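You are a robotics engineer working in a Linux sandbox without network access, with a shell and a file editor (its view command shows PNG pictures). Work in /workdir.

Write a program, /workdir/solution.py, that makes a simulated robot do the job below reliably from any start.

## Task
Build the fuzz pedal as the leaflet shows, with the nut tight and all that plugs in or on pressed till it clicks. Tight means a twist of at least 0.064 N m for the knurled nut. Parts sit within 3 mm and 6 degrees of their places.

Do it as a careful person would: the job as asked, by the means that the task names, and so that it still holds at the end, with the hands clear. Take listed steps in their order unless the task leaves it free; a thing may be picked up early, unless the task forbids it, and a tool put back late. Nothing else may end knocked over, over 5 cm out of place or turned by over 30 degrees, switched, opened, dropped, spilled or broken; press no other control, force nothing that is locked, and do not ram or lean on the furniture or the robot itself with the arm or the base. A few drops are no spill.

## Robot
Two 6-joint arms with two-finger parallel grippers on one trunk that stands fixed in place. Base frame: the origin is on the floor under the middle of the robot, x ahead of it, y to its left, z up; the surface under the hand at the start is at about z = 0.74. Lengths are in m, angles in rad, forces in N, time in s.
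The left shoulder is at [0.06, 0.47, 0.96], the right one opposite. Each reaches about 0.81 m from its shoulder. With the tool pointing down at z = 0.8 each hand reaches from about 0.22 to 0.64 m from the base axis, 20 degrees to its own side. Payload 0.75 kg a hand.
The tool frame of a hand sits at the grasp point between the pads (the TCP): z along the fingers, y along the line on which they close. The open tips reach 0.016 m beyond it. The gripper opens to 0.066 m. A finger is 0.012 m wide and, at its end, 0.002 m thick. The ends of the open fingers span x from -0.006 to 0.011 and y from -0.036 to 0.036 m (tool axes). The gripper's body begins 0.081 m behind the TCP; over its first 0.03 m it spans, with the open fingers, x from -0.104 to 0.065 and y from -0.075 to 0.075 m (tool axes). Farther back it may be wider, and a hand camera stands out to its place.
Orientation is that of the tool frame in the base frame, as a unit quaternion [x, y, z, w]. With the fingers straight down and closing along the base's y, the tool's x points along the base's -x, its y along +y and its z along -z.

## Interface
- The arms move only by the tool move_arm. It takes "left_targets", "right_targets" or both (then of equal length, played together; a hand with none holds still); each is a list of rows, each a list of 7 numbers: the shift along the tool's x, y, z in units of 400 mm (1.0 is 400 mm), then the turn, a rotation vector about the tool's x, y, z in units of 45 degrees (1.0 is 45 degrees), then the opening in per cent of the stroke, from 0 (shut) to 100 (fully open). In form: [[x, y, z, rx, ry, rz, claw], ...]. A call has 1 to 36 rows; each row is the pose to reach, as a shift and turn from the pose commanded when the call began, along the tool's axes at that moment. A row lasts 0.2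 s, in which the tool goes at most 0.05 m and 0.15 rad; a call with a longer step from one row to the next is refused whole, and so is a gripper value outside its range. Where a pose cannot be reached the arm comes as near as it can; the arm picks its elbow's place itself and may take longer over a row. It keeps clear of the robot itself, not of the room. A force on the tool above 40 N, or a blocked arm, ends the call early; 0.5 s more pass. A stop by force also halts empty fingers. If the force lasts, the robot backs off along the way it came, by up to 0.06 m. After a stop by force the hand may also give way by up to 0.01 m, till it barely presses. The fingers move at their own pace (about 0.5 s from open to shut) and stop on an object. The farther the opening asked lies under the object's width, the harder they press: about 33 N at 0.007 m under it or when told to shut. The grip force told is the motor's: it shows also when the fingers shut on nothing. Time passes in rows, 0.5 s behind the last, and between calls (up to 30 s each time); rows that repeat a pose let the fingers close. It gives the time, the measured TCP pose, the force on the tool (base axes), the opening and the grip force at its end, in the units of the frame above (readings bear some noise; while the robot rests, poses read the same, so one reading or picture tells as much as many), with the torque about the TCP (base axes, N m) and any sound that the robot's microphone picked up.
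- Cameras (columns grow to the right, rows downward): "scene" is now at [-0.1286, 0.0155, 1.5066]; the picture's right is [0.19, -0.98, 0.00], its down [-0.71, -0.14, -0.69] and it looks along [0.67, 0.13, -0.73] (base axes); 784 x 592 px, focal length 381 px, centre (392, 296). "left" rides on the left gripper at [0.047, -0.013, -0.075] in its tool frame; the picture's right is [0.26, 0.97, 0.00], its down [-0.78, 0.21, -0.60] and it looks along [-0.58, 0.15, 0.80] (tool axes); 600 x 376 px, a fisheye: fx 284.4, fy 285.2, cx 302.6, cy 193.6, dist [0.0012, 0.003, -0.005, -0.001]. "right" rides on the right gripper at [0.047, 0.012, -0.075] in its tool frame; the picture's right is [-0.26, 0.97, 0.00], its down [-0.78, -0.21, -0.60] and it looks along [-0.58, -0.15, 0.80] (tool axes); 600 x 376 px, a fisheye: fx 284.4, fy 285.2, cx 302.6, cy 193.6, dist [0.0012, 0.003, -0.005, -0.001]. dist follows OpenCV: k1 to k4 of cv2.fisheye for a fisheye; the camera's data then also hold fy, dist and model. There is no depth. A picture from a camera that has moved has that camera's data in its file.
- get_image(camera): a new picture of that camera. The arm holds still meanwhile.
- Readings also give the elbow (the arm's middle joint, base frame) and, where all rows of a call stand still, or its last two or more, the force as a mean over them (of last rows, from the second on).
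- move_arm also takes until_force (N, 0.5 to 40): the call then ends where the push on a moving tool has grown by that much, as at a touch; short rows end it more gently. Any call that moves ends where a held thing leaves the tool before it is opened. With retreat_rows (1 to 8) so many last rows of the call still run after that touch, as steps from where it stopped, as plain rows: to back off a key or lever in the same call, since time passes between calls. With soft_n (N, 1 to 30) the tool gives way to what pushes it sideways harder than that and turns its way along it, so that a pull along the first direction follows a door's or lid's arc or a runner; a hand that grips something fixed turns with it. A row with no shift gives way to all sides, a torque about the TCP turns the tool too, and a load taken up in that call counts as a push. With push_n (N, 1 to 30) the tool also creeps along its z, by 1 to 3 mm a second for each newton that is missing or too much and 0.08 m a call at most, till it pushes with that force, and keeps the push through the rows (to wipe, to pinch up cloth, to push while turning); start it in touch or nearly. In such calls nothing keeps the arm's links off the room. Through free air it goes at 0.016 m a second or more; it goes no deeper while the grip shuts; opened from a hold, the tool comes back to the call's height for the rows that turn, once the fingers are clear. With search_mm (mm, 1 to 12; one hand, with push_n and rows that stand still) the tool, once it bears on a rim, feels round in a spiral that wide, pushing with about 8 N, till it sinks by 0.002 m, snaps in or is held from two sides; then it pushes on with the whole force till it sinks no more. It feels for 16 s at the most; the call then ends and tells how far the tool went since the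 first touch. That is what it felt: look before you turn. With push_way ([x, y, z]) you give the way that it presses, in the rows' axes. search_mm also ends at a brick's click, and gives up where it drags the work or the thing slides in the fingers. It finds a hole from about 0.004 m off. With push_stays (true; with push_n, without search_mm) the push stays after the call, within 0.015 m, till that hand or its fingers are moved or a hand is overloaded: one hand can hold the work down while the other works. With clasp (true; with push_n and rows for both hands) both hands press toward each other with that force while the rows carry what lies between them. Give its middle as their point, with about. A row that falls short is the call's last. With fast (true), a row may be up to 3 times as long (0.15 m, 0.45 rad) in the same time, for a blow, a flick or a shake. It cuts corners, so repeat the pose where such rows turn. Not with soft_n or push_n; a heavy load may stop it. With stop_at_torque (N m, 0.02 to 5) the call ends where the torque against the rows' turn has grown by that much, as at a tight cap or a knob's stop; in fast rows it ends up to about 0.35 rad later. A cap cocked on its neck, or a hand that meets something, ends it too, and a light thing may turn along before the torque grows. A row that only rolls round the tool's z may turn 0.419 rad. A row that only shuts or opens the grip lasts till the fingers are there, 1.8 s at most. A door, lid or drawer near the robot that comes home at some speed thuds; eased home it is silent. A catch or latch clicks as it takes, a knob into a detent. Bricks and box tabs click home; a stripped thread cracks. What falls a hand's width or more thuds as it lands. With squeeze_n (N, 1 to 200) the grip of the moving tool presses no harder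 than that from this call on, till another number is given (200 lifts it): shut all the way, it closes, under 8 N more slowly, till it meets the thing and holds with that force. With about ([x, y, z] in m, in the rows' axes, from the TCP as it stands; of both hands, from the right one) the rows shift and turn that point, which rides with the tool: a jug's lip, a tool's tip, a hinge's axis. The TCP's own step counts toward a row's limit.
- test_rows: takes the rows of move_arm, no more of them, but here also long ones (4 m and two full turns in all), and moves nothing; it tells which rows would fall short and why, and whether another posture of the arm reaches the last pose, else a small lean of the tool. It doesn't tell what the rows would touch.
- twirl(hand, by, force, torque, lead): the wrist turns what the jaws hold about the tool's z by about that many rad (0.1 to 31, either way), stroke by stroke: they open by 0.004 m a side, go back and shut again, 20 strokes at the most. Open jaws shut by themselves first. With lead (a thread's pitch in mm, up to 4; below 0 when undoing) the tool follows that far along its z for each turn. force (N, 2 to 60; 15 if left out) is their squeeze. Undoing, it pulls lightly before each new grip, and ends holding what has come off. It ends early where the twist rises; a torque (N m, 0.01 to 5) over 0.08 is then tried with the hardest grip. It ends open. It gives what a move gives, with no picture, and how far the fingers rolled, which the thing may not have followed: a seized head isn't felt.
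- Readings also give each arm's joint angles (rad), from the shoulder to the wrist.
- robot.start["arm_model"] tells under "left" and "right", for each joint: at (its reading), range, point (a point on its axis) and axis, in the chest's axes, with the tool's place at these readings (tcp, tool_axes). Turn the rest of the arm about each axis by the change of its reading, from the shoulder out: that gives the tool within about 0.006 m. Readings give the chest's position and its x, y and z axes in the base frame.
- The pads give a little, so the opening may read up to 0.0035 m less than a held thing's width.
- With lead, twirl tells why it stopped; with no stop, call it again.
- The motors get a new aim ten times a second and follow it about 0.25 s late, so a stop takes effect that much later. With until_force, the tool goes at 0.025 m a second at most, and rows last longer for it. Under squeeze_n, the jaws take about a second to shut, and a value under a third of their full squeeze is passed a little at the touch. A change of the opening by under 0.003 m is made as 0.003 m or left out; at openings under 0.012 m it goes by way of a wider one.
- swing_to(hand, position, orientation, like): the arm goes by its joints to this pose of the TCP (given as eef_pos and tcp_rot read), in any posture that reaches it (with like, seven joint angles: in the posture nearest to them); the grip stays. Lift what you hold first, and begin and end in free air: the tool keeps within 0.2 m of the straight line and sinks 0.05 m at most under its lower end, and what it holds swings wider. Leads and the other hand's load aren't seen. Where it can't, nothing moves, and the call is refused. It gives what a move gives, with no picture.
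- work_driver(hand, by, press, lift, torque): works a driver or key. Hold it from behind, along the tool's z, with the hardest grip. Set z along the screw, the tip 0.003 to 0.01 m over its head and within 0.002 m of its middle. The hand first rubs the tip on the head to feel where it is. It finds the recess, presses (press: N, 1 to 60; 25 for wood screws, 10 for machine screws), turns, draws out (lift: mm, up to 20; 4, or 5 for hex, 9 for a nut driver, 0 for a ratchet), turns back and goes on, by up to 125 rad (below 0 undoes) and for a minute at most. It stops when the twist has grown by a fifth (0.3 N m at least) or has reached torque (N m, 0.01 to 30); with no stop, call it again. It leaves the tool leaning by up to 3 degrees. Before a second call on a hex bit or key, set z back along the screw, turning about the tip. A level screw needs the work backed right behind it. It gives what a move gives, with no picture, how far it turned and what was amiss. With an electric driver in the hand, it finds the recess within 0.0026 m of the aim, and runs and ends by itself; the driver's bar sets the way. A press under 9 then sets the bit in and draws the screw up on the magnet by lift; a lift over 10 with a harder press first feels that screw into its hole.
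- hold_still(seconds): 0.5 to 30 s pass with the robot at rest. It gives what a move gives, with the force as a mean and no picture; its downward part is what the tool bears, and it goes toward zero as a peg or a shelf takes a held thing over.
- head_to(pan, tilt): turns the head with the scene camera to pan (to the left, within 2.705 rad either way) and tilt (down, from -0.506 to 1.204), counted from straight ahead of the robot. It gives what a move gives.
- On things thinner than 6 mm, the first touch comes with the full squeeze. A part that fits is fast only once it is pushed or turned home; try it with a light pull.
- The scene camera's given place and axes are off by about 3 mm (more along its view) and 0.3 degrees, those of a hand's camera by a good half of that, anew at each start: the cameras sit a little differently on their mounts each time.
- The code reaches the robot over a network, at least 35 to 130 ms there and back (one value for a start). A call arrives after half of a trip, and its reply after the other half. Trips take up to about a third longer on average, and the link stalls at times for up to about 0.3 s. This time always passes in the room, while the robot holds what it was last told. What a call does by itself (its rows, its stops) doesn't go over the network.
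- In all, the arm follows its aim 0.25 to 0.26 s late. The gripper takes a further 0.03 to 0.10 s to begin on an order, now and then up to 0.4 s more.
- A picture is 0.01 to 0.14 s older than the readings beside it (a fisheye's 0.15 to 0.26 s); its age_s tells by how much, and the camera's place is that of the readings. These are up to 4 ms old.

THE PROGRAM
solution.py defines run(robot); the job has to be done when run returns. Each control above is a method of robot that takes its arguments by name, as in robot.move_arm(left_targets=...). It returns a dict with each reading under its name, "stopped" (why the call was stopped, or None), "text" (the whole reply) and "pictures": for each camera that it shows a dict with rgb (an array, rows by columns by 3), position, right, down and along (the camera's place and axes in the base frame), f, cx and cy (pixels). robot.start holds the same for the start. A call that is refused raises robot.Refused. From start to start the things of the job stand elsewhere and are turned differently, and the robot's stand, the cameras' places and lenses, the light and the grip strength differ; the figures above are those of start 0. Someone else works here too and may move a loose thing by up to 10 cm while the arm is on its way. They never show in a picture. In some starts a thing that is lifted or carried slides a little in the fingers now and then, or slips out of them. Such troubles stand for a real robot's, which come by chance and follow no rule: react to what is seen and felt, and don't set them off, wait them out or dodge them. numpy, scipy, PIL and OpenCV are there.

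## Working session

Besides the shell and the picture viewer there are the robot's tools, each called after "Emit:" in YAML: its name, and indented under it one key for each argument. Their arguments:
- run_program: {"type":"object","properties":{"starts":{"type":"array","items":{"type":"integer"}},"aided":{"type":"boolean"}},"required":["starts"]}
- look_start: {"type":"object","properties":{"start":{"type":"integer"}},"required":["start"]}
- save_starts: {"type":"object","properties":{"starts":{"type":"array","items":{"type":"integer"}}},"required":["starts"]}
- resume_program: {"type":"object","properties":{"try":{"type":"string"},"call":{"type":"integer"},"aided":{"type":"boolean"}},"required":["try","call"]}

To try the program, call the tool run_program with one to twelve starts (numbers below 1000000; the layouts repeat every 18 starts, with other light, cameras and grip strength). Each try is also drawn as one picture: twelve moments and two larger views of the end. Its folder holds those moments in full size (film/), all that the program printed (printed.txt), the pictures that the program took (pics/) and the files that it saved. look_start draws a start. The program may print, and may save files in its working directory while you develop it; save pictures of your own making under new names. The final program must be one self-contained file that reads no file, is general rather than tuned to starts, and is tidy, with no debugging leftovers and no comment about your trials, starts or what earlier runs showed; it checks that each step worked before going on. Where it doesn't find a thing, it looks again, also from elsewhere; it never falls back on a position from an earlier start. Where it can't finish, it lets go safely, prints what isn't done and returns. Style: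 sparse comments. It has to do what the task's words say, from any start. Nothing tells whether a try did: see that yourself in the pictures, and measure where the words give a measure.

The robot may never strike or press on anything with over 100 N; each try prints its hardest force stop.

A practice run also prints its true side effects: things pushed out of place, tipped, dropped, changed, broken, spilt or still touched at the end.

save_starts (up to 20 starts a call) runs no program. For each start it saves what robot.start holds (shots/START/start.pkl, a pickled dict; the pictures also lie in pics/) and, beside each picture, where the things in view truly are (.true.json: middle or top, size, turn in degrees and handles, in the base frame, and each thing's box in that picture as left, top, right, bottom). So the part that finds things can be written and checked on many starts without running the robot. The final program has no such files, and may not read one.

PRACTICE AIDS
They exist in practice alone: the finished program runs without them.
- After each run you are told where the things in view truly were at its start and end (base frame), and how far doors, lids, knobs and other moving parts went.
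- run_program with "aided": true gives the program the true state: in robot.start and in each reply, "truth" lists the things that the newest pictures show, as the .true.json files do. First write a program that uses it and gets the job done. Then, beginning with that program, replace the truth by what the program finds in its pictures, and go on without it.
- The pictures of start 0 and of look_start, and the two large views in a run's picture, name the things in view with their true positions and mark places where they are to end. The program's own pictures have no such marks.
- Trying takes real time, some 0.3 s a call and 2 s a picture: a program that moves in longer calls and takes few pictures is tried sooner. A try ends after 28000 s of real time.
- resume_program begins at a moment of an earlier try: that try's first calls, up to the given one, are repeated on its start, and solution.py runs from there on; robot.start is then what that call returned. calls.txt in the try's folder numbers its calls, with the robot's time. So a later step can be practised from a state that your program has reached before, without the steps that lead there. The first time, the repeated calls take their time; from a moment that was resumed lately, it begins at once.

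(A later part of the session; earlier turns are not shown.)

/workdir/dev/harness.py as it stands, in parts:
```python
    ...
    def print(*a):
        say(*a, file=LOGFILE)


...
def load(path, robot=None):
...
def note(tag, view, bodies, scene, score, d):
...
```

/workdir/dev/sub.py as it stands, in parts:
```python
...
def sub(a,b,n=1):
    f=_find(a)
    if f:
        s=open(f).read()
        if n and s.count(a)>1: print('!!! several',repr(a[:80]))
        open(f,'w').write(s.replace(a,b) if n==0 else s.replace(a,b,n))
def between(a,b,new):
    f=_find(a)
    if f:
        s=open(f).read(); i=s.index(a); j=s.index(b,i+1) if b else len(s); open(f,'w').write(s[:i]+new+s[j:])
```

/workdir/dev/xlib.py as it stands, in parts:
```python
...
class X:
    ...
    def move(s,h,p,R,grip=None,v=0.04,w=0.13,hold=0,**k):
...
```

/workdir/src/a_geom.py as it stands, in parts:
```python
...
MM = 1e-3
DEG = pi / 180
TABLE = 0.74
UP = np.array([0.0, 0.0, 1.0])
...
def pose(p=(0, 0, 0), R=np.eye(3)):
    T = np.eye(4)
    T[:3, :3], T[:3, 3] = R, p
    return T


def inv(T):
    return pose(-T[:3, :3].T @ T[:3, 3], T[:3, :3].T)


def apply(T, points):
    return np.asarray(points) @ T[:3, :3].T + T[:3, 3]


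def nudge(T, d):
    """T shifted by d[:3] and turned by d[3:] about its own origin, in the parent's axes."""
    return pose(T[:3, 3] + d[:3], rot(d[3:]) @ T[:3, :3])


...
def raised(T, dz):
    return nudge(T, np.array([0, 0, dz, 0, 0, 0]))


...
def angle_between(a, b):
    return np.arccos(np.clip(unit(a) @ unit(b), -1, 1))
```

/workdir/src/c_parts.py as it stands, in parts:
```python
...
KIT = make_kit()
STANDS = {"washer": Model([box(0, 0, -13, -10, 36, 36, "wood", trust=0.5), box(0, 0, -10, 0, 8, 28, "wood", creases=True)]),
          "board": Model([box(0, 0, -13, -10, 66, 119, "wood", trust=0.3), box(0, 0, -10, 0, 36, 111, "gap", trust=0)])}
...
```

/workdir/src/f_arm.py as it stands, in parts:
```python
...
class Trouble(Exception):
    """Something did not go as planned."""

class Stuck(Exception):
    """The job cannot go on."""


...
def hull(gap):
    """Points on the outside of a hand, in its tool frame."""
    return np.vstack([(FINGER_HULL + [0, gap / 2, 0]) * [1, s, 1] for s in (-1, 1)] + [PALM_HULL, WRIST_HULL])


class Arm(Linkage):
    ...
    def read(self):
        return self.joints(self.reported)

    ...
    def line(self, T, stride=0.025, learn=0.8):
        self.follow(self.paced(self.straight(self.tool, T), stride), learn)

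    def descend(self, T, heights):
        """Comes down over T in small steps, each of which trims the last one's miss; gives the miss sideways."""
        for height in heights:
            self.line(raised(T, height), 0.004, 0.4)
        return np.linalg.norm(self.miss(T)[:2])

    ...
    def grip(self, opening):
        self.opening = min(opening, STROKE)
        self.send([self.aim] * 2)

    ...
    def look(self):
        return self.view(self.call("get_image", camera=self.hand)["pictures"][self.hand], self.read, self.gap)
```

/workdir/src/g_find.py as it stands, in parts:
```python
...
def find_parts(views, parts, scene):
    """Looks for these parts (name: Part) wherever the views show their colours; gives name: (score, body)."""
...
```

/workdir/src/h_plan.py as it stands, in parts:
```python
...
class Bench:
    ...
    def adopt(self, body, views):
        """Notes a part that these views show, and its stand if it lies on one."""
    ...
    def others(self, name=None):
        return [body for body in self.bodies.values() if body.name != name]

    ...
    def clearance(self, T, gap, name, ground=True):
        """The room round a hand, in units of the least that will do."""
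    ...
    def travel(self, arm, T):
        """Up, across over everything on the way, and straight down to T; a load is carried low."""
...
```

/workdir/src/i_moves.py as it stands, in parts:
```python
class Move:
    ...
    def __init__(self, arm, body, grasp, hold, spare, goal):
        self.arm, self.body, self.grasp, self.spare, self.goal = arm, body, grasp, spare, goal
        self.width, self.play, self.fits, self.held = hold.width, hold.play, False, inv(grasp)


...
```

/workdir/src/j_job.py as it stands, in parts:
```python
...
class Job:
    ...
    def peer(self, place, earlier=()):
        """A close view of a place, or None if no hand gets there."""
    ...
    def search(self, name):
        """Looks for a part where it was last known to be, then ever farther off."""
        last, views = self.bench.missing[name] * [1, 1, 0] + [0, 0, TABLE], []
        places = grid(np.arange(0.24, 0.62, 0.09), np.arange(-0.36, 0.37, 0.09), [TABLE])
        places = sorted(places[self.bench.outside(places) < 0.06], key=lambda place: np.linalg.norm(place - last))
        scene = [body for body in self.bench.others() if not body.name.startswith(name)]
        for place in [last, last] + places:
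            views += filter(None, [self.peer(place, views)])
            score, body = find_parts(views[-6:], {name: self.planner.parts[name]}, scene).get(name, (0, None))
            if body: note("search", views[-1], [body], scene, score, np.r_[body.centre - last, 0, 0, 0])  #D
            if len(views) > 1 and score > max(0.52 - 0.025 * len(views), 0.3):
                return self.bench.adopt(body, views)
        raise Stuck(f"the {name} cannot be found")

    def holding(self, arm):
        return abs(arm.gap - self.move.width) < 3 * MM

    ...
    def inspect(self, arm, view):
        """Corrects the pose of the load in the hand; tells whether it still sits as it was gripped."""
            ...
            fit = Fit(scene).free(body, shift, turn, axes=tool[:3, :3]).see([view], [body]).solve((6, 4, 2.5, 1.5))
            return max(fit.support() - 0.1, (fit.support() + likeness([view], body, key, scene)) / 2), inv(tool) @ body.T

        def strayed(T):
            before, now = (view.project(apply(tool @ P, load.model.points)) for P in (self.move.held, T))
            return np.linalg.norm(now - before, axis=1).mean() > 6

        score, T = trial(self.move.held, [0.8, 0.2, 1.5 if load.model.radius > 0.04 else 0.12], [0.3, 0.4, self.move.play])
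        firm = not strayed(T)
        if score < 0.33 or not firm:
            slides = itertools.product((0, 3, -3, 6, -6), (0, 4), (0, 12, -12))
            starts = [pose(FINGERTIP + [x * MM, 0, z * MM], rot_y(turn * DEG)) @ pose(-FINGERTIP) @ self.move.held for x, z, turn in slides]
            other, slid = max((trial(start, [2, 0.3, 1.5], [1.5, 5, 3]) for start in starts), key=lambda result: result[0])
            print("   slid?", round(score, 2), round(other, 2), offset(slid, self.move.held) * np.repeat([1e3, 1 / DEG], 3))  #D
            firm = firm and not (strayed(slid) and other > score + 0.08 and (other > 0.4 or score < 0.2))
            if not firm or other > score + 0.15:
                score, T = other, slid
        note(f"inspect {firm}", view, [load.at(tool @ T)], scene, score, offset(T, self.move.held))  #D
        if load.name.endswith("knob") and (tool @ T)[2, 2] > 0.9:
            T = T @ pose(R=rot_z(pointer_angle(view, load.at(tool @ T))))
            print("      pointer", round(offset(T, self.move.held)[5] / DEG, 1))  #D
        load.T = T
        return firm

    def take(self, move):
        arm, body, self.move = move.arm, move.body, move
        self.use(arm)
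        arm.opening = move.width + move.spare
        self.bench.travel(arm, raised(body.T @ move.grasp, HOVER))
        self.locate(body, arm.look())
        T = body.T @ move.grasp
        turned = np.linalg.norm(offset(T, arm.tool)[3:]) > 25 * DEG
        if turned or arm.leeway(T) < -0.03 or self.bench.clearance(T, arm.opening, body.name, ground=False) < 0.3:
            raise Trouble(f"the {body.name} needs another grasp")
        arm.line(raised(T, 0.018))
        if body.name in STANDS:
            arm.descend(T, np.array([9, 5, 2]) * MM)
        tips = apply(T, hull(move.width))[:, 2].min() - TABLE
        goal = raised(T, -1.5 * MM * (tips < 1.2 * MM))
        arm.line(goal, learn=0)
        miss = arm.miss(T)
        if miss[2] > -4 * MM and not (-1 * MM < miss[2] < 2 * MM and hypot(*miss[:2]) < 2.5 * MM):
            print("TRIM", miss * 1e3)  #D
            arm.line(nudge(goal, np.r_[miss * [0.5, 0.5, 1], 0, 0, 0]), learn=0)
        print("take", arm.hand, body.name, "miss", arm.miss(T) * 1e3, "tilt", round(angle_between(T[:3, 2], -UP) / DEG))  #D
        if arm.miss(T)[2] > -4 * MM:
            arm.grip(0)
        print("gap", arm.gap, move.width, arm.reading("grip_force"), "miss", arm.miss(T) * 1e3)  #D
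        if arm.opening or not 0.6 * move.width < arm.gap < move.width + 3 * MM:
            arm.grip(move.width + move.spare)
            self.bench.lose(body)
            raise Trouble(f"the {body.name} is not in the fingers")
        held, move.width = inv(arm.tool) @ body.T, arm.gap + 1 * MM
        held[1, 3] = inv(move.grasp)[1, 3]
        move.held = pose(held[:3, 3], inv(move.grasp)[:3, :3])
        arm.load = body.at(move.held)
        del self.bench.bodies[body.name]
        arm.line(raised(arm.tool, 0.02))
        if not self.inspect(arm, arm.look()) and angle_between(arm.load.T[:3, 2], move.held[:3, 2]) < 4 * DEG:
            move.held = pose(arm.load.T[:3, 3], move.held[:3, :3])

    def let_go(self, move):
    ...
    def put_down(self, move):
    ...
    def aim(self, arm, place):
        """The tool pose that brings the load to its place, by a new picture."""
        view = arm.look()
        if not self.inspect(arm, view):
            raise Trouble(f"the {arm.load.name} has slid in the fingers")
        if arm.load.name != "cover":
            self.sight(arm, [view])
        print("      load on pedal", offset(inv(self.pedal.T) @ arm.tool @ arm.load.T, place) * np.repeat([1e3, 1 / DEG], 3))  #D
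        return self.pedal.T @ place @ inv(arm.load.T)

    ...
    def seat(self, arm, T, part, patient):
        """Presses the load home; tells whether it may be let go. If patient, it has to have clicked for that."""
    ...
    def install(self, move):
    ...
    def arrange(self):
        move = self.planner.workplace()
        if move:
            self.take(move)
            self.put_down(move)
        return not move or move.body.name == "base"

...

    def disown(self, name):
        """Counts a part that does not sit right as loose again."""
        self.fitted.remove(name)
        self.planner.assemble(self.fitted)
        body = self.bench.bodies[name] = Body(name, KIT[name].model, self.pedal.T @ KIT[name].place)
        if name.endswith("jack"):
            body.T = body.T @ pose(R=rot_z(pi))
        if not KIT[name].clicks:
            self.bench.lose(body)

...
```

```bash
cd /workdir && cat src/d_vision.py dev/harness.py dev/x8.py dev/build.sh dev/rs.sh dev/sm.py dev/lg.sh dev/sub.py dev/notes.py; cp -r src src_bak4
```

```text
# ---------------------------------------------------------------- pictures and model fitting

def tint(rgb):
    """Two log colour ratios and the log brightness."""
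    c = np.log(np.maximum(rgb, 0) + 8.0)
    return np.stack([c[..., 0] - c[..., 1], (c[..., 0] + c[..., 1]) / 2 - c[..., 2], c.mean(-1)], -1)


TINTS = tint(np.array(list(PALETTE.values()), float))
BARE, FINGER_COLOUR, BLACK, WHITE = (COLOURS.index(c) for c in ("table", "finger", "black", "white"))


def agreement(look, colour):
    """How well (-1 to 1) pixels of View.look go with a colour of the palette."""
    a, b, level = look[..., 0], look[..., 1], look[..., 2]
    name, (ta, tb, _) = COLOURS[colour], TINTS[colour]
    vivid = ramp(np.hypot(a, b), *((0.5, 0.8) if name == "orange" else (0.13, 0.33)))
    if name == "gap":
        return np.full_like(a, 0.4)
    if hypot(ta, tb) > 0.4:
        return 2 * vivid * np.exp(-(wrap(np.arctan2(b, a) - atan2(tb, ta)) / (17 * DEG)) ** 2) - 1
    if name == "hole":
        return 2 * ramp(-level, 0, 0.6) - 1
    if name == "black":
        return 2 * ramp(-level, 0.1, 0.55) * (1 - vivid) - 1
    if name in ("white", "cream"):
        return 1.5 * ramp(level, -0.05, 0.25) * (1 - ramp(np.hypot(a, b), 0.3, 0.5)) - 0.5
    if name == "steel":
        return (1.6 * ramp(look[..., 3], 0.03, 0.12) - 0.6) * (1 - vivid) - 0.3 * vivid
    return 0.4 - 1.4 * vivid


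class View(Placed):
    """A picture with its camera's pose T; riders are bodies given in the camera's frame."""

    def __init__(self, picture, balance=(1.0, 1.0, 1.0)):
        axes = np.array([picture[k] for k in ("right", "down", "along")], float).T
        self.T = pose(picture["position"], Rotation.from_matrix(axes).as_matrix())
        self.focal = np.array([picture["f"], picture.get("fy", picture["f"])])
        self.middle = np.array([picture["cx"], picture["cy"]]) - 0.5
        self.dist = picture.get("dist")
        self.picture, self.raw, self.balance = picture, picture["rgb"], np.float32(balance)
        self.size = np.array(self.raw.shape[1::-1])
        self.riders, self.others = [], []

    def bend(self, theta):
        k = self.dist
        return 1 + theta ** 2 * (k[0] + theta ** 2 * (k[1] + theta ** 2 * (k[2] + theta ** 2 * k[3])))

    def project(self, points):
        x = (np.asarray(points) - self.T[:3, 3]) @ self.T[:3, :3]
        if self.dist is None:
            return self.middle + self.focal * x[..., :2] / np.maximum(x[..., 2:], 1e-3)
        r = np.hypot(x[..., 0], x[..., 1])[..., None] + 1e-12
        theta = np.minimum(np.arctan2(r, x[..., 2:]), 1.6)
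        return self.middle + self.focal * x[..., :2] / r * theta * self.bend(theta)

    def rays(self, uv):
        x = (np.asarray(uv, float) - self.middle) / self.focal
        if self.dist is None:
            return unit(np.concatenate([x, np.ones_like(x[..., :1])], -1)) @ self.T[:3, :3].T
        r = theta = np.hypot(x[..., 0], x[..., 1])[..., None] + 1e-12
        for _ in range(3):
            theta = r / self.bend(theta)
        return np.concatenate([x / r * np.sin(theta), np.cos(theta)], -1) @ self.T[:3, :3].T

    def on_level(self, uv, z):
        rays = self.rays(uv)
        return self.T[:3, 3] + rays * (z - self.T[2, 3]) / np.minimum(rays[..., 2:], -1e-3)

    def inside(self, uv, margin=3):
        ok = ((uv > margin) & (uv < self.size - 1 - margin)).all(-1)
        return ok if self.dist is None else ok & (np.linalg.norm(uv - self.middle, axis=-1) < 0.97 * self.focal[0] - margin)

    def sample(self, uv):
        uv = np.float32(uv)
        x0, y0 = np.clip(uv.reshape(-1, 2).min(0) - 3, 0, self.size - 4).astype(int)
        x1, y1 = np.maximum(uv.reshape(-1, 2).max(0) + 4, [x0 + 4, y0 + 4]).astype(int)
        return cv2.remap(np.float32(self.raw[y0:y1, x0:x1]), uv[..., 0] - np.float32(x0), uv[..., 1] - np.float32(y0),
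                         cv2.INTER_CUBIC, borderMode=cv2.BORDER_REPLICATE) * self.balance

    def blockers(self):
        return [b.at(self.T @ b.T) for b in self.riders] + self.others

    @cached_property
    def clear(self):
        """The pixels that show neither the lens's rim nor the fingers."""
        uv = np.stack(np.meshgrid(np.arange(1.5, self.size[0], 4), np.arange(1.5, self.size[1], 4)), -1)
        free = cast(self.riders, np.zeros(3), self.rays(uv.reshape(-1, 2)) @ self.T[:3, :3])[1] < 0
        free = cv2.erode(np.uint8(free.reshape(uv.shape[:2]) & self.inside(uv, 0)), np.ones((3, 3), np.uint8))
        return cv2.resize(free, tuple(self.size), interpolation=cv2.INTER_NEAREST) > 0

    @cached_property
    def look(self):
        """Per pixel: two colour ratios, brightness against the table nearby, and roughness."""
        look = tint(cv2.GaussianBlur(np.float32(self.raw), (0, 0), 0.6) * self.balance)
        level = look[::4, ::4, 2]
        grey = np.float32(self.clear[::4, ::4] & (np.hypot(look[::4, ::4, 0], look[::4, ::4, 1]) < 0.2))
        weight, spread = grey, 0.022 * self.focal[0] / max(self.T[2, 3] - TABLE, 0.12) / 4
        for _ in range(3):
            table = (cv2.GaussianBlur(level * weight, (0, 0), spread) + 5e-3) / (cv2.GaussianBlur(weight, (0, 0), spread) + 1e-3)
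            weight = grey / (1 + ((level - table) / 0.15) ** 4)
        level = look[..., 2].copy()
        look[..., 2] -= cv2.resize(table, tuple(self.size))
        return np.dstack([look, cv2.GaussianBlur(np.abs(level - cv2.GaussianBlur(level, (0, 0), 2)), (0, 0), 0.8)])

    def colours_at(self, bodies, uv):
        """Depth, body index, prism index and colour index that the models predict at these pixels."""
        bodies = list(bodies) + self.blockers()
        depth, which, prism = cast(bodies, self.T[:3, 3], self.rays(uv))
        colour = np.full(len(uv), BARE)
        for i in np.unique(which[which >= 0]):
            colour[which == i] = bodies[i].model.colours[prism[which == i]]
        return depth, which, prism, colour


class Outline:
    """Points on the edges of a body that a view can see, with the colours expected on either side."""

    def __init__(self, view, body, scene, spacing=2.5):
        self.view, self.body, model = view, body, body.model
        eye = apply(inv(body.T), view.T[:3, 3])
        facing = np.einsum("efj,ej->ef", model.normals, eye - model.points[model.edges[:, 0]]) > 0
        sharp = (model.normals[:, 0] * model.normals[:, 1]).sum(1) < 0.7
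        crease = facing.all(1) & sharp & model.creases[model.owner]
        edge = np.nonzero((facing[:, 0] != facing[:, 1]) | crease)[0]
        ends = view.project(apply(body.T, model.points))[model.edges[edge]]
        length = np.minimum(np.linalg.norm(ends[:, 1] - ends[:, 0], axis=1), 500) + 1e-9
        total = np.cumsum(length)
        along = np.arange(spacing / 2, total[-1], spacing)
        k = np.searchsorted(total, along)
        edge, share = edge[k], 1 - (total[k] - along) / length[k]
        a, b = model.points[model.edges[edge]].transpose(1, 0, 2)
        points = a + (b - a) * share[:, None]
        world = apply(body.T, points)
        uv = view.project(world)
        outward = model.normals[edge].sum(1)
        grazing = unit(np.where(crease[edge, None], outward, np.cross(b - a, points - eye)))
        grazing *= np.sign((grazing * outward).sum(1))[:, None]
        rounded = points + (model.rounding[model.owner] * sharp)[edge, None] * (grazing - outward)
        normal = unit(view.project(apply(body.T, points + (b - a) * 0.01)) - uv)[:, ::-1] * [1, -1]
        inward = view.project(apply(body.T, points + (model.centres[model.owner[edge]] - points) * 0.01)) - uv
        normal *= -np.sign((normal * inward).sum(1))[:, None]
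        keep = np.nonzero(view.inside(uv))[0]
        edge, share, points, world, uv, normal = (v[keep] for v in (edge, share, rounded, world, uv, normal))
        n = len(uv)
        scene = [body] + [s for s in scene if s.name != body.name]
        depth, which, prism, colour = view.colours_at(scene, np.vstack([uv - 0.4 * normal, uv + 0.9 * normal]))
        range_ = np.linalg.norm(world - view.T[:3, 3], axis=1)
        crease = crease[edge]
        keep = (which[:n] == 0) & (prism[:n] == model.owner[edge]) & (colour[n:] != FINGER_COLOUR)
        keep &= (crease | (colour[:n] != colour[n:])) & ((depth[n:] > range_ * 0.985) | (which[n:] == 0))
        keep &= model.trust[model.owner[edge]] > 0
        self.edge, self.share, self.points, self.normal = (v[keep] for v in (edge, share, points, normal))
        self.uv = view.project(apply(body.T, self.points))
        self.inner, self.outer = colour[:n][keep], colour[n:][keep]
        self.trust = model.trust[model.owner[self.edge]] * np.where(crease[keep], 0.5, 1.0)

    def responses(self, reach, shift=0.0):
        """Offsets along the normals, the gradient there, and how well it fits the expected change of colour."""
        t = np.arange(-reach - 1.5, reach + 1.6, 0.5)
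        line = (self.uv + shift)[:, None] + t[:, None] * self.normal[:, None]
        side = self.normal[:, None, ::-1] * [0.8, -0.8]
        rgb = self.view.sample(np.vstack([line - side, line, line + side])).reshape(3, *line.shape[:2], 3).mean(0)
        gradient = np.linalg.norm(rgb[:, 4:-2] - rgb[:, 2:-4], axis=-1)
        level = rgb.mean(-1)
        strength = gradient / (20 + (level[:, 6:] + level[:, :-6]) / 2)
        look = tint(rgb) * [1, 1, 0.3]
        change = look[:, :-6] - look[:, 6:]
        expected = (TINTS[self.inner] - TINTS[self.outer]) * [1, 1, 0.3]
        agree = np.einsum("ntc,nc->nt", change, unit(expected)) / (np.linalg.norm(change, axis=-1) + 0.03)
        coloured = np.linalg.norm(expected[:, :2], axis=1) > 0.3
        dark = (self.inner == BLACK) != (self.outer == BLACK)
        floor = np.where(coloured, 0.0, np.where(dark, 0.3, 0.8))[:, None]
        return t[3:-3], gradient, np.clip(1.4 * agree, floor, 1) * strength ** 2 / (strength ** 2 + 0.1 ** 2)

    def match(self, reach):
        """For each point the offset of the picture's edge, and the match's quality."""
        t, gradient, score = self.responses(reach + 0.5)
        peak = (gradient[:, 1:-1] >= gradient[:, :-2]) & (gradient[:, 1:-1] > gradient[:, 2:])
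        merit = peak * score[:, 1:-1] * np.exp(-(t[1:-1] / reach) ** 2) * gradient[:, 1:-1] ** 0.5
        i, k = np.arange(len(merit)), merit.argmax(1) + 1
        a, b, c = gradient[i, k - 1], gradient[i, k], gradient[i, k + 1]
        self.miss = t[k] + np.clip(0.25 * (a - c) / np.minimum(a - 2 * b + c, -1e-6), -0.25, 0.25)
        self.quality = score[i, k] * (merit.max(1) > 0)

    def support(self):
        """The share of the outline that the picture confirms."""
        return (self.trust * self.quality * np.exp(-(self.miss / 0.9) ** 2)).sum() / (self.trust.sum() + 1e-9)

    def slopes(self):
        """World points, and how far each edge point moves along its normal per metre in the world."""
        world = apply(self.body.T, self.points)
        uv = self.view.project(world)
        moved = self.view.project(world[:, None] + np.eye(3) * 1e-5) - uv[:, None]
        return world, np.einsum("nkc,nc->nk", moved, self.normal) / 1e-5, ((uv - self.uv) * self.normal).sum(1)



# ================= development harness =================
import pickle, os, time, io
np.set_printoptions(precision=2, suppress=True, linewidth=200)
BORING = ("left_", "right_", "chest", "head", "time_s", "left joints", "right joints")


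say = print
if "draw" not in globals():
    LOGFILE = open("log.txt", "w", buffering=1)

    def print(*a):
        say(*a, file=LOGFILE)


class Tap:
    def __init__(self, robot):
        self.__dict__.update(robot=robot, start=robot.start, count=0, Refused=robot.Refused, quiet=False)

    def __getattr__(self, name):
        def call(**kw):
            self.count += 1
            r = getattr(self.robot, name)(**kw)
            if name == "get_image": TRUTH[:] = r.get("truth", [])
            extra = [l for l in r["text"].split("\n") if l and not l.startswith(BORING) and (name != "get_image" or "heard" in l)]
            if extra:
                print(f"   [{self.count} {name}]", " | ".join(extra))
            return r
        return call


class Pk(pickle.Pickler):
    def persistent_id(self, o):
        if isinstance(o, Tap): return ("robot",)
        if isinstance(o, type) and globals().get(o.__name__) is o and o.__module__ == __name__: return ("class", o.__name__)
        if isinstance(o, Model):
            for k, p in KIT.items():
                if p.model is o: return ("kit", k)
            for k, m in FINGERS.items():
                if m is o: return ("finger", k)
        if isinstance(o, np.ndarray) and o.ndim == 3 and o.dtype == np.uint8:
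            if id(o) not in SAVED:
                SAVED[id(o)] = o, f"{HERE}/im{len(SAVED):04d}.png"
                cv2.imwrite(SAVED[id(o)][1], o[:, :, ::-1])
            return ("im", SAVED[id(o)][1])
        return None

    def reducer_override(self, o):
        if isinstance(o, View):
            return object.__new__, (View,), {k: v for k, v in o.__dict__.items() if k not in ("look", "clear")}
        if type(o).__module__ == __name__ and not isinstance(o, (type, Exception)) and hasattr(o, "__dict__"):
            return object.__new__, (type(o),), o.__dict__
        return NotImplemented


SAVED, HERE, LOADED = {}, os.getcwd(), {}


def dump(name, o):
    with open(name + ".pkl", "wb") as f:
        Pk(f).dump(o)


def load(path, robot=None):
    class Un(pickle.Unpickler):
        def persistent_load(self, k):
            if k[0] == "robot": return robot
            if k[0] == "class": return globals()[k[1]]
            if k[0] == "kit": return KIT[k[1]].model
            if k[0] == "finger": return FINGERS[k[1]]
            f = k[1] if os.path.exists(k[1]) else os.path.join(os.path.dirname(path), os.path.basename(k[1]))
            if f not in LOADED:
                LOADED[f] = np.ascontiguousarray(cv2.imread(f)[:, :, ::-1]); SAVED[id(LOADED[f])] = LOADED[f], f
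            return LOADED[f]
    return Un(open(path, "rb")).load()


def checkpoint(job, tag=""):
    n = job.arms[0].robot.count
    dump(f"ck{n}", job)
    print(f"== checkpoint {n} {tag} t={job.arms[0].readings['time_s']} real={time.time() - T0:.0f}")


def resume(robot, path):
    tap = Tap(robot)
    tap.count = int(path.split("ck")[-1][:-4])
    return load(path, tap)


T0 = time.time()
NOTES, TRUTH = [], []


def note(tag, view, bodies, scene, score, d):
    print(f"  note {len(NOTES)} {tag} {bodies[0].name} score {score:.2f} d", d[:3] * 1e3, d[3:] / DEG)
    NOTES.append((tag, copy.copy(view), [b.at(b.T) for b in bodies], [b.at(b.T) for b in scene], score))
    dump(f"note{len(NOTES) - 1}", NOTES[-1])
    if TRUTH: pickle.dump(TRUTH, open(f"truth{len(NOTES) - 1}.pkl", "wb"))
    NOTES[-1] = None



LOG, plain_send = [], Arm.send


def logged_send(self, aims, **options):
    text = plain_send(self, aims, **options)
    LOG.append((self.hand, self.aim_known and not options, self.aim, self.read, self.reading("ft_force"), self.reading("moment"), self.lean.copy()))
    pickle.dump(LOG, open("log.pkl", "wb"))
    return text


Arm.send = logged_send


LAST = None


def start(robot):
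    return Job(Tap(robot))


def finish(job):
    say(f"fitted {len(job.fitted)} unlatched {job.unlatched} pops {job.sounds.count('pop')} tight {job.tight} real {time.time() - T0:.0f}")
#!/bin/bash
cd /workdir; cat src/*.py | sed 's/^    job = Job(robot)$/    job = start(robot)/' > solution.py; cat dev/harness.py "${1:-dev/x8.py}" >> solution.py; python3 -m py_compile solution.py && wc -l solution.py
#!/bin/bash
# rs.sh RUNDIRPREFIX CALL [LASTPART]
cd /workdir; R=$(ls -d runs/$1*); (cat dev/x8.py; cat <<EOT
LAST='$3'
def start(robot):
    job=resume(robot,'/workdir/$R/ck$2.pkl'); job.planner.parts.update({k:v for k,v in KIT.items() if k!='base'})
    for b in job.bench.others('base'):
        if b.name in KIT: b.model=KIT[b.name].model
    return job
EOT
) > dev/x9.py; dev/build.sh dev/x9.py
import sys,glob,re
# sm.py RUN : one line per part
for d in sorted(glob.glob(f'/workdir/runs/{sys.argv[1]}*'),key=lambda s:int(s.split('start')[-1])):
    L=open(d+'/log.txt').read().split('\n'); out=[]; cur='pre'; ev=[]
    def flush():
        global ev
        s=''.join(ev); ev=[]
        s=s.replace('TEs','',1) if s.startswith('TEs') else s
        if s.strip(): out.append(f'{cur}:{s.strip()}')
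    for l in L:
        if l.startswith('====='): flush(); cur=l[6:].replace('transistor ','tr').replace('yellow ','y').replace('blue ','b').replace('red ','r').replace('black ','b').replace('white ','w')
        elif l.startswith('take'): ev.append('T')
        elif l.startswith('put'): ev.append('p')
        elif l.startswith('ABOVE'): ev.append('E')
        elif l.startswith('PUSH'): ev.append('!')
        elif l.startswith('FEEL'): ev.append('f')
        elif ' point ' in l:
            a=float(l.replace(']',' ').split()[-1]); ev.append(f'@{a:.0f}' if abs(a)>2.4 else '')
        elif 'heard' in l: ev.append(''.join({'snap':'s','pop':'P'}.get(w,f'<{w}>') for w in re.findall(r'\w+',l.split('heard:')[1].split('|')[0])))
        elif l.startswith('Trouble'): ev.append(' ['+l.split(': ',1)[1][:50].replace('the ','')+'] ')
        elif l.startswith('Not done'): ev.append(' ['+l[:70]+'] ')
        elif ' search ' in l and ev[-1:]!=['?']: ev.append('?')
        elif 'leant' in l: ev.append('<leant>')
        elif ' check ' in l:
            sc=float(re.search(r'score (\S+)',l).group(1))
            if sc<0.3: ev.append(f'(chk {sc})')
        elif l.startswith('NUT'): turns=l.split()[1]
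        elif 'twists' in l: tw=re.findall(r'-?[\d.]+',l.split(']')[0])
        elif l.startswith('== check') and ' nut t=' in l: ev.append(f' {turns} '+','.join(tw[-5:]))
    flush(); print(d.split('/')[-1],' | '.join(out))
#!/bin/bash
# lg.sh RUN [from-pattern] : compact log
f=$(ls -d /workdir/runs/$1*)/log.txt
sed -n "/${2:-.}/,/${3:-ZZZZ}/p" $f | grep -v "inspect True\|sight base\|load on\|^gap\|^let go" | sed 's/  */ /g; s/\[ /[/g; s/ move_arm//' | cut -c1-${W:-150}
import glob as _g
def _find(a):
    fs=[f for f in sorted(_g.glob('/workdir/src/*.py')) if a in open(f).read()]
    if len(fs)!=1: print('!!! MATCH',len(fs),repr(a[:90])); return None
    return fs[0]
def sub(a,b,n=1):
    f=_find(a)
    if f:
        s=open(f).read()
        if n and s.count(a)>1: print('!!! several',repr(a[:80]))
        open(f,'w').write(s.replace(a,b) if n==0 else s.replace(a,b,n))
def between(a,b,new):
    f=_find(a)
    if f:
        s=open(f).read(); i=s.index(a); j=s.index(b,i+1) if b else len(s); open(f,'w').write(s[:i]+new+s[j:])
exec(open('/workdir/dev/L2.py').read()); exec(open('/workdir/dev/harness.py').read())
def panel(run,k,s=3,w=450,plain=False):
    tag,view,bodies,scene,score=load(f'/workdir/runs/{run}/note{k}.pkl')
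    O=[Outline(view,b,scene+bodies) for b in bodies]
    for o in O:
        if len(o.uv): o.match(1.5)
    if s==0: s=float(np.clip(w*.42*np.linalg.norm(bodies[0].centre-view.T[:3,3])/285/max(bodies[0].model.radius,.022),.9,4))
    return text(draw(view,[] if plain else O,s,(view.project(bodies[0].centre),w,w)),f'{k} {tag} {bodies[0].name} {score:.2f}')
if __name__=='__main__':
    run=glob.glob(f'/workdir/runs/{sys.argv[1]}*')[0].split('/')[-1]
    ks=sys.argv[2:]
    w=400 if len(ks)>6 else 520
    sheet([panel(run,int(k.rstrip('p')),0,w,k.endswith('p')) for k in ks],4 if len(ks)>6 else min(3,len(ks)))
```

```bash
cd /workdir && cat > dev/p1.py <<'EOF'
exec(open('/workdir/dev/sub.py').read())
sub('''class Stuck(Exception):''','''class Slid(Trouble):
    """The load no longer sits as it was gripped."""


class Stuck(Exception):''')
sub('''        self.width, self.play, self.fits, self.held = hold.width, hold.play, False, inv(grasp)''',
'''        self.width, self.play, self.fits, self.held, self.doubt = hold.width, hold.play, False, inv(grasp), 0.08''')
between('''        scene = [body for body in self.bench.others() if not body.name.startswith(name)]
        for place in [last, last] + places:''','''    def holding(self, arm):''','''        scene, queue, leads = [body for body in self.bench.others() if not body.name.startswith(name)], [last, last] + places, []
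        while queue:
            place = queue.pop(0)
            view = self.peer(place, views)
            if not view:
                continue
            views.append(view)
            score, body = find_parts(views[-6:], {name: self.planner.parts[name]}, scene).get(name, (0, None))
            if body: note("search", views[-1], [body], scene, score, np.r_[body.centre - last, 0, 0, 0])  #D
            if body and hypot(*(body.centre - place)[:2]) > 0.04:
                if all(np.linalg.norm(body.centre - lead) > 0.03 for lead in leads):
                    leads.append(body.centre)
                    queue[:0] = [body.centre * [1, 1, 0] + TABLE * UP] * (1 + (len(views) > 2))
            elif len(views) > 1 and score > max(0.52 - 0.025 * len(views), 0.3):
                return self.bench.adopt(body, views)
        raise Stuck(f"the {name} cannot be found")

''')
sub('''            firm = firm and not (strayed(slid) and other > score + 0.08 and (other > 0.4 or score < 0.2))
            if not firm or other > score + 0.15:
                score, T = other, slid
''','''            better = other > score + self.move.doubt
            firm = not (strayed(slid) and (better and (other > 0.4 or score < 0.2) or not firm and self.move.doubt < 0.2))
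            if not firm or better and other > score + 0.15 or strayed(T):
                score, T = other, slid
            if firm and strayed(T):
                T = self.move.held
''')
between('''        arm.line(raised(T, 0.018))
        if body.name in STANDS:''','''        print("gap", arm.gap''','''        if self.straddle(arm, T, body.name in STANDS):
            arm.grip(0)
        print("take", arm.hand, body.name, "miss", arm.miss(T) * 1e3, "tilt", round(angle_between(T[:3, 2], -UP) / DEG))  #D
''')
sub('''    def take(self, move):''','''    def straddle(self, arm, T, finely):
        """Brings the open fingers down to T, a second time if they miss it; tells whether nothing was in their way."""
        tips = apply(T, hull(arm.opening))[:, 2].min() - TABLE
        goal = raised(T, -1.5 * MM * (tips < 1.2 * MM))
        for first in (True, False):
            arm.line(raised(goal, 0.018), learn=0.8 * first)
            if finely:
                arm.descend(T, np.array([9, 5, 2]) * MM)
            arm.line(goal, learn=0)
            miss = arm.miss(T)
            print("straddle", miss * 1e3)  #D
            if miss[2] < -4 * MM or miss[2] < 2 * MM and hypot(*miss[:2]) < 2.5 * MM:
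                break
            goal = nudge(goal, np.r_[miss * 0.8 * first, 0, 0, 0])
        if -4 * MM < miss[2] < -1 * MM:
            arm.line(raised(goal, 0.8 * miss[2]), learn=0)
        return arm.miss(T)[2] > -4 * MM

    def regard(self, move):
        """Looks at the load over the bare table; where it has slid without tipping, that becomes its seat."""
        arm, loose = move.arm, self.planner.parts[move.body.name].drop
        if not self.inspect(arm, arm.look()):
            if angle_between(arm.load.T[:3, 2], move.held[:3, 2]) > (15 if loose else 4) * DEG:
                return False
            move.held = arm.load.T if loose else pose(arm.load.T[:3, 3], move.held[:3, :3])
        return True

    def take(self, move):''')
sub('''        if not self.inspect(arm, arm.look()) and angle_between(arm.load.T[:3, 2], move.held[:3, 2]) < 4 * DEG:
            move.held = pose(arm.load.T[:3, 3], move.held[:3, :3])
''','''        return self.regard(move)
''')
sub('''            raise Trouble(f"the {arm.load.name} has slid in the fingers")''','''            raise Slid(f"the {arm.load.name} has slid in the fingers")''')
between('''        self.take(move)
        if not move.fits:''','''    def disown(self, name):''','''        arm, firm = move.arm, self.take(move)
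        if not move.fits:
            self.put_down(move)
            return False
        for _ in range(4):
            room = self.bench.clearance(move.goal @ inv(arm.load.T), move.width, None, ground=False)
            if not firm or room < -1 and not KIT[name].drop:
                break
            with suppress(Slid):
                self.install(move)
                return True
            print("SLID")  #D
            self.bench.travel(arm, raised(body.T @ inv(move.held), 0.02))
            firm = self.regard(move)
            move.doubt += 0.07
        raise Trouble(f"the {name} sits badly in the fingers")

''')
EOF
python3 dev/p1.py; sed -i "s/        elif l.startswith('FEEL'): ev.append('f')/        elif l.startswith('FEEL'): ev.append('f')\n        elif l.startswith('SLID'): ev.append('S')/" dev/sm.py; dev/lg.sh 053_start24 "= washer" | head -60
```

```text
===== washer
 note 139 locate washer score 0.57 d [2.05 -1.12 0.05] [-0.16 0.11 -0.22]
take right washer miss [1.44 1.27 1.73] tilt 28
 slid? 0.16 0.33 [0.26 -0.15 -2.4 1.99 -2.25 -4.1 ]
Trouble with fitting the washer: the washer sits badly in the fingers
 slid? 0.16 0.41 [0.25 -0.09 -2.34 2.52 -2.88 -4.23]
put [-1.09 -0.85 -1.36] [0.5 -0.1 1.7] tilt 28
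 note 142 locate washer score 0.64 d [1.22 4.73 -0.03] [-0.46 0.42 -0.09]
take right washer miss [1.69 0.26 1.08] tilt 27
 slid? 0.16 0.34 [0.09 -0.18 -1.44 0.87 -2.57 -0.4 ]
Trouble with fitting the washer: the washer sits badly in the fingers
 slid? 0.29 0.43 [-0.4 -0.23 -0.52 0.03 -2.98 -0.63]
put [-1.31 -0.13 0.39] [1.4 0.9 7. ] tilt 28
 note 145 locate washer score 0.62 d [-1.29 0.19 -0.01] [-0.51 0.39 -2.91]
take right washer miss [1.87 0.54 1.25] tilt 27
 slid? 0.19 0.37 [0.39 -0.1 -1.85 -0.59 -4.41 2.09]
Trouble with fitting the washer: the washer sits badly in the fingers
 slid? 0.28 0.31 [-0.8 -0.32 -0.66 -0.73 0.49 4.57]
put [-0.94 -0.11 -0.36] [1.2 -0.5 3.2] tilt 27
 note 148 locate washer score 0.13 d [-5.71 -3.65 0.07] [0.16 -0.01 3.59]
Trouble with fitting the washer: the washer is not where it was
 note 149 search washer score 0.30 d [186.25 282.18 7.3 ] [0. 0. 0.]
Trouble with fitting the washer: no hand can take the washer
Not done: the washer cannot be found. Still to fit: washer, nut, cap, blue knob, yellow knob, red knob.
```

```bash
cd /workdir && cat > dev/p1.py <<'EOF'
exec(open('/workdir/dev/sub.py').read())
sub('''self.held, self.doubt = hold.width, hold.play, False, inv(grasp), 0.08''','''self.held, self.alarms = hold.width, hold.play, False, inv(grasp), 0''')
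sub('''.mean() > 6
''','''.mean() > 6 + 2 * self.move.alarms
''')
between('''        firm = not strayed(T)
        if score < 0.33 or not firm:''','''            slides = itertools''','''        if score < 0.33 or strayed(T):
''')
between('''            better = other > score + self.move.doubt''','''        note(f"inspect {firm}"''','''            plain = other > score + 0.08 + 0.07 * self.move.alarms and (other > 0.4 or score < 0.2)
            if plain if strayed(slid) else other > score + 0.15 or strayed(T):
                score, T = other, slid
        firm = not strayed(T)
''')
sub('''            move.doubt += 0.07
''','''            move.alarms += 1
''')
EOF
python3 dev/p1.py; dev/build.sh
```

```text
2323 solution.py
```

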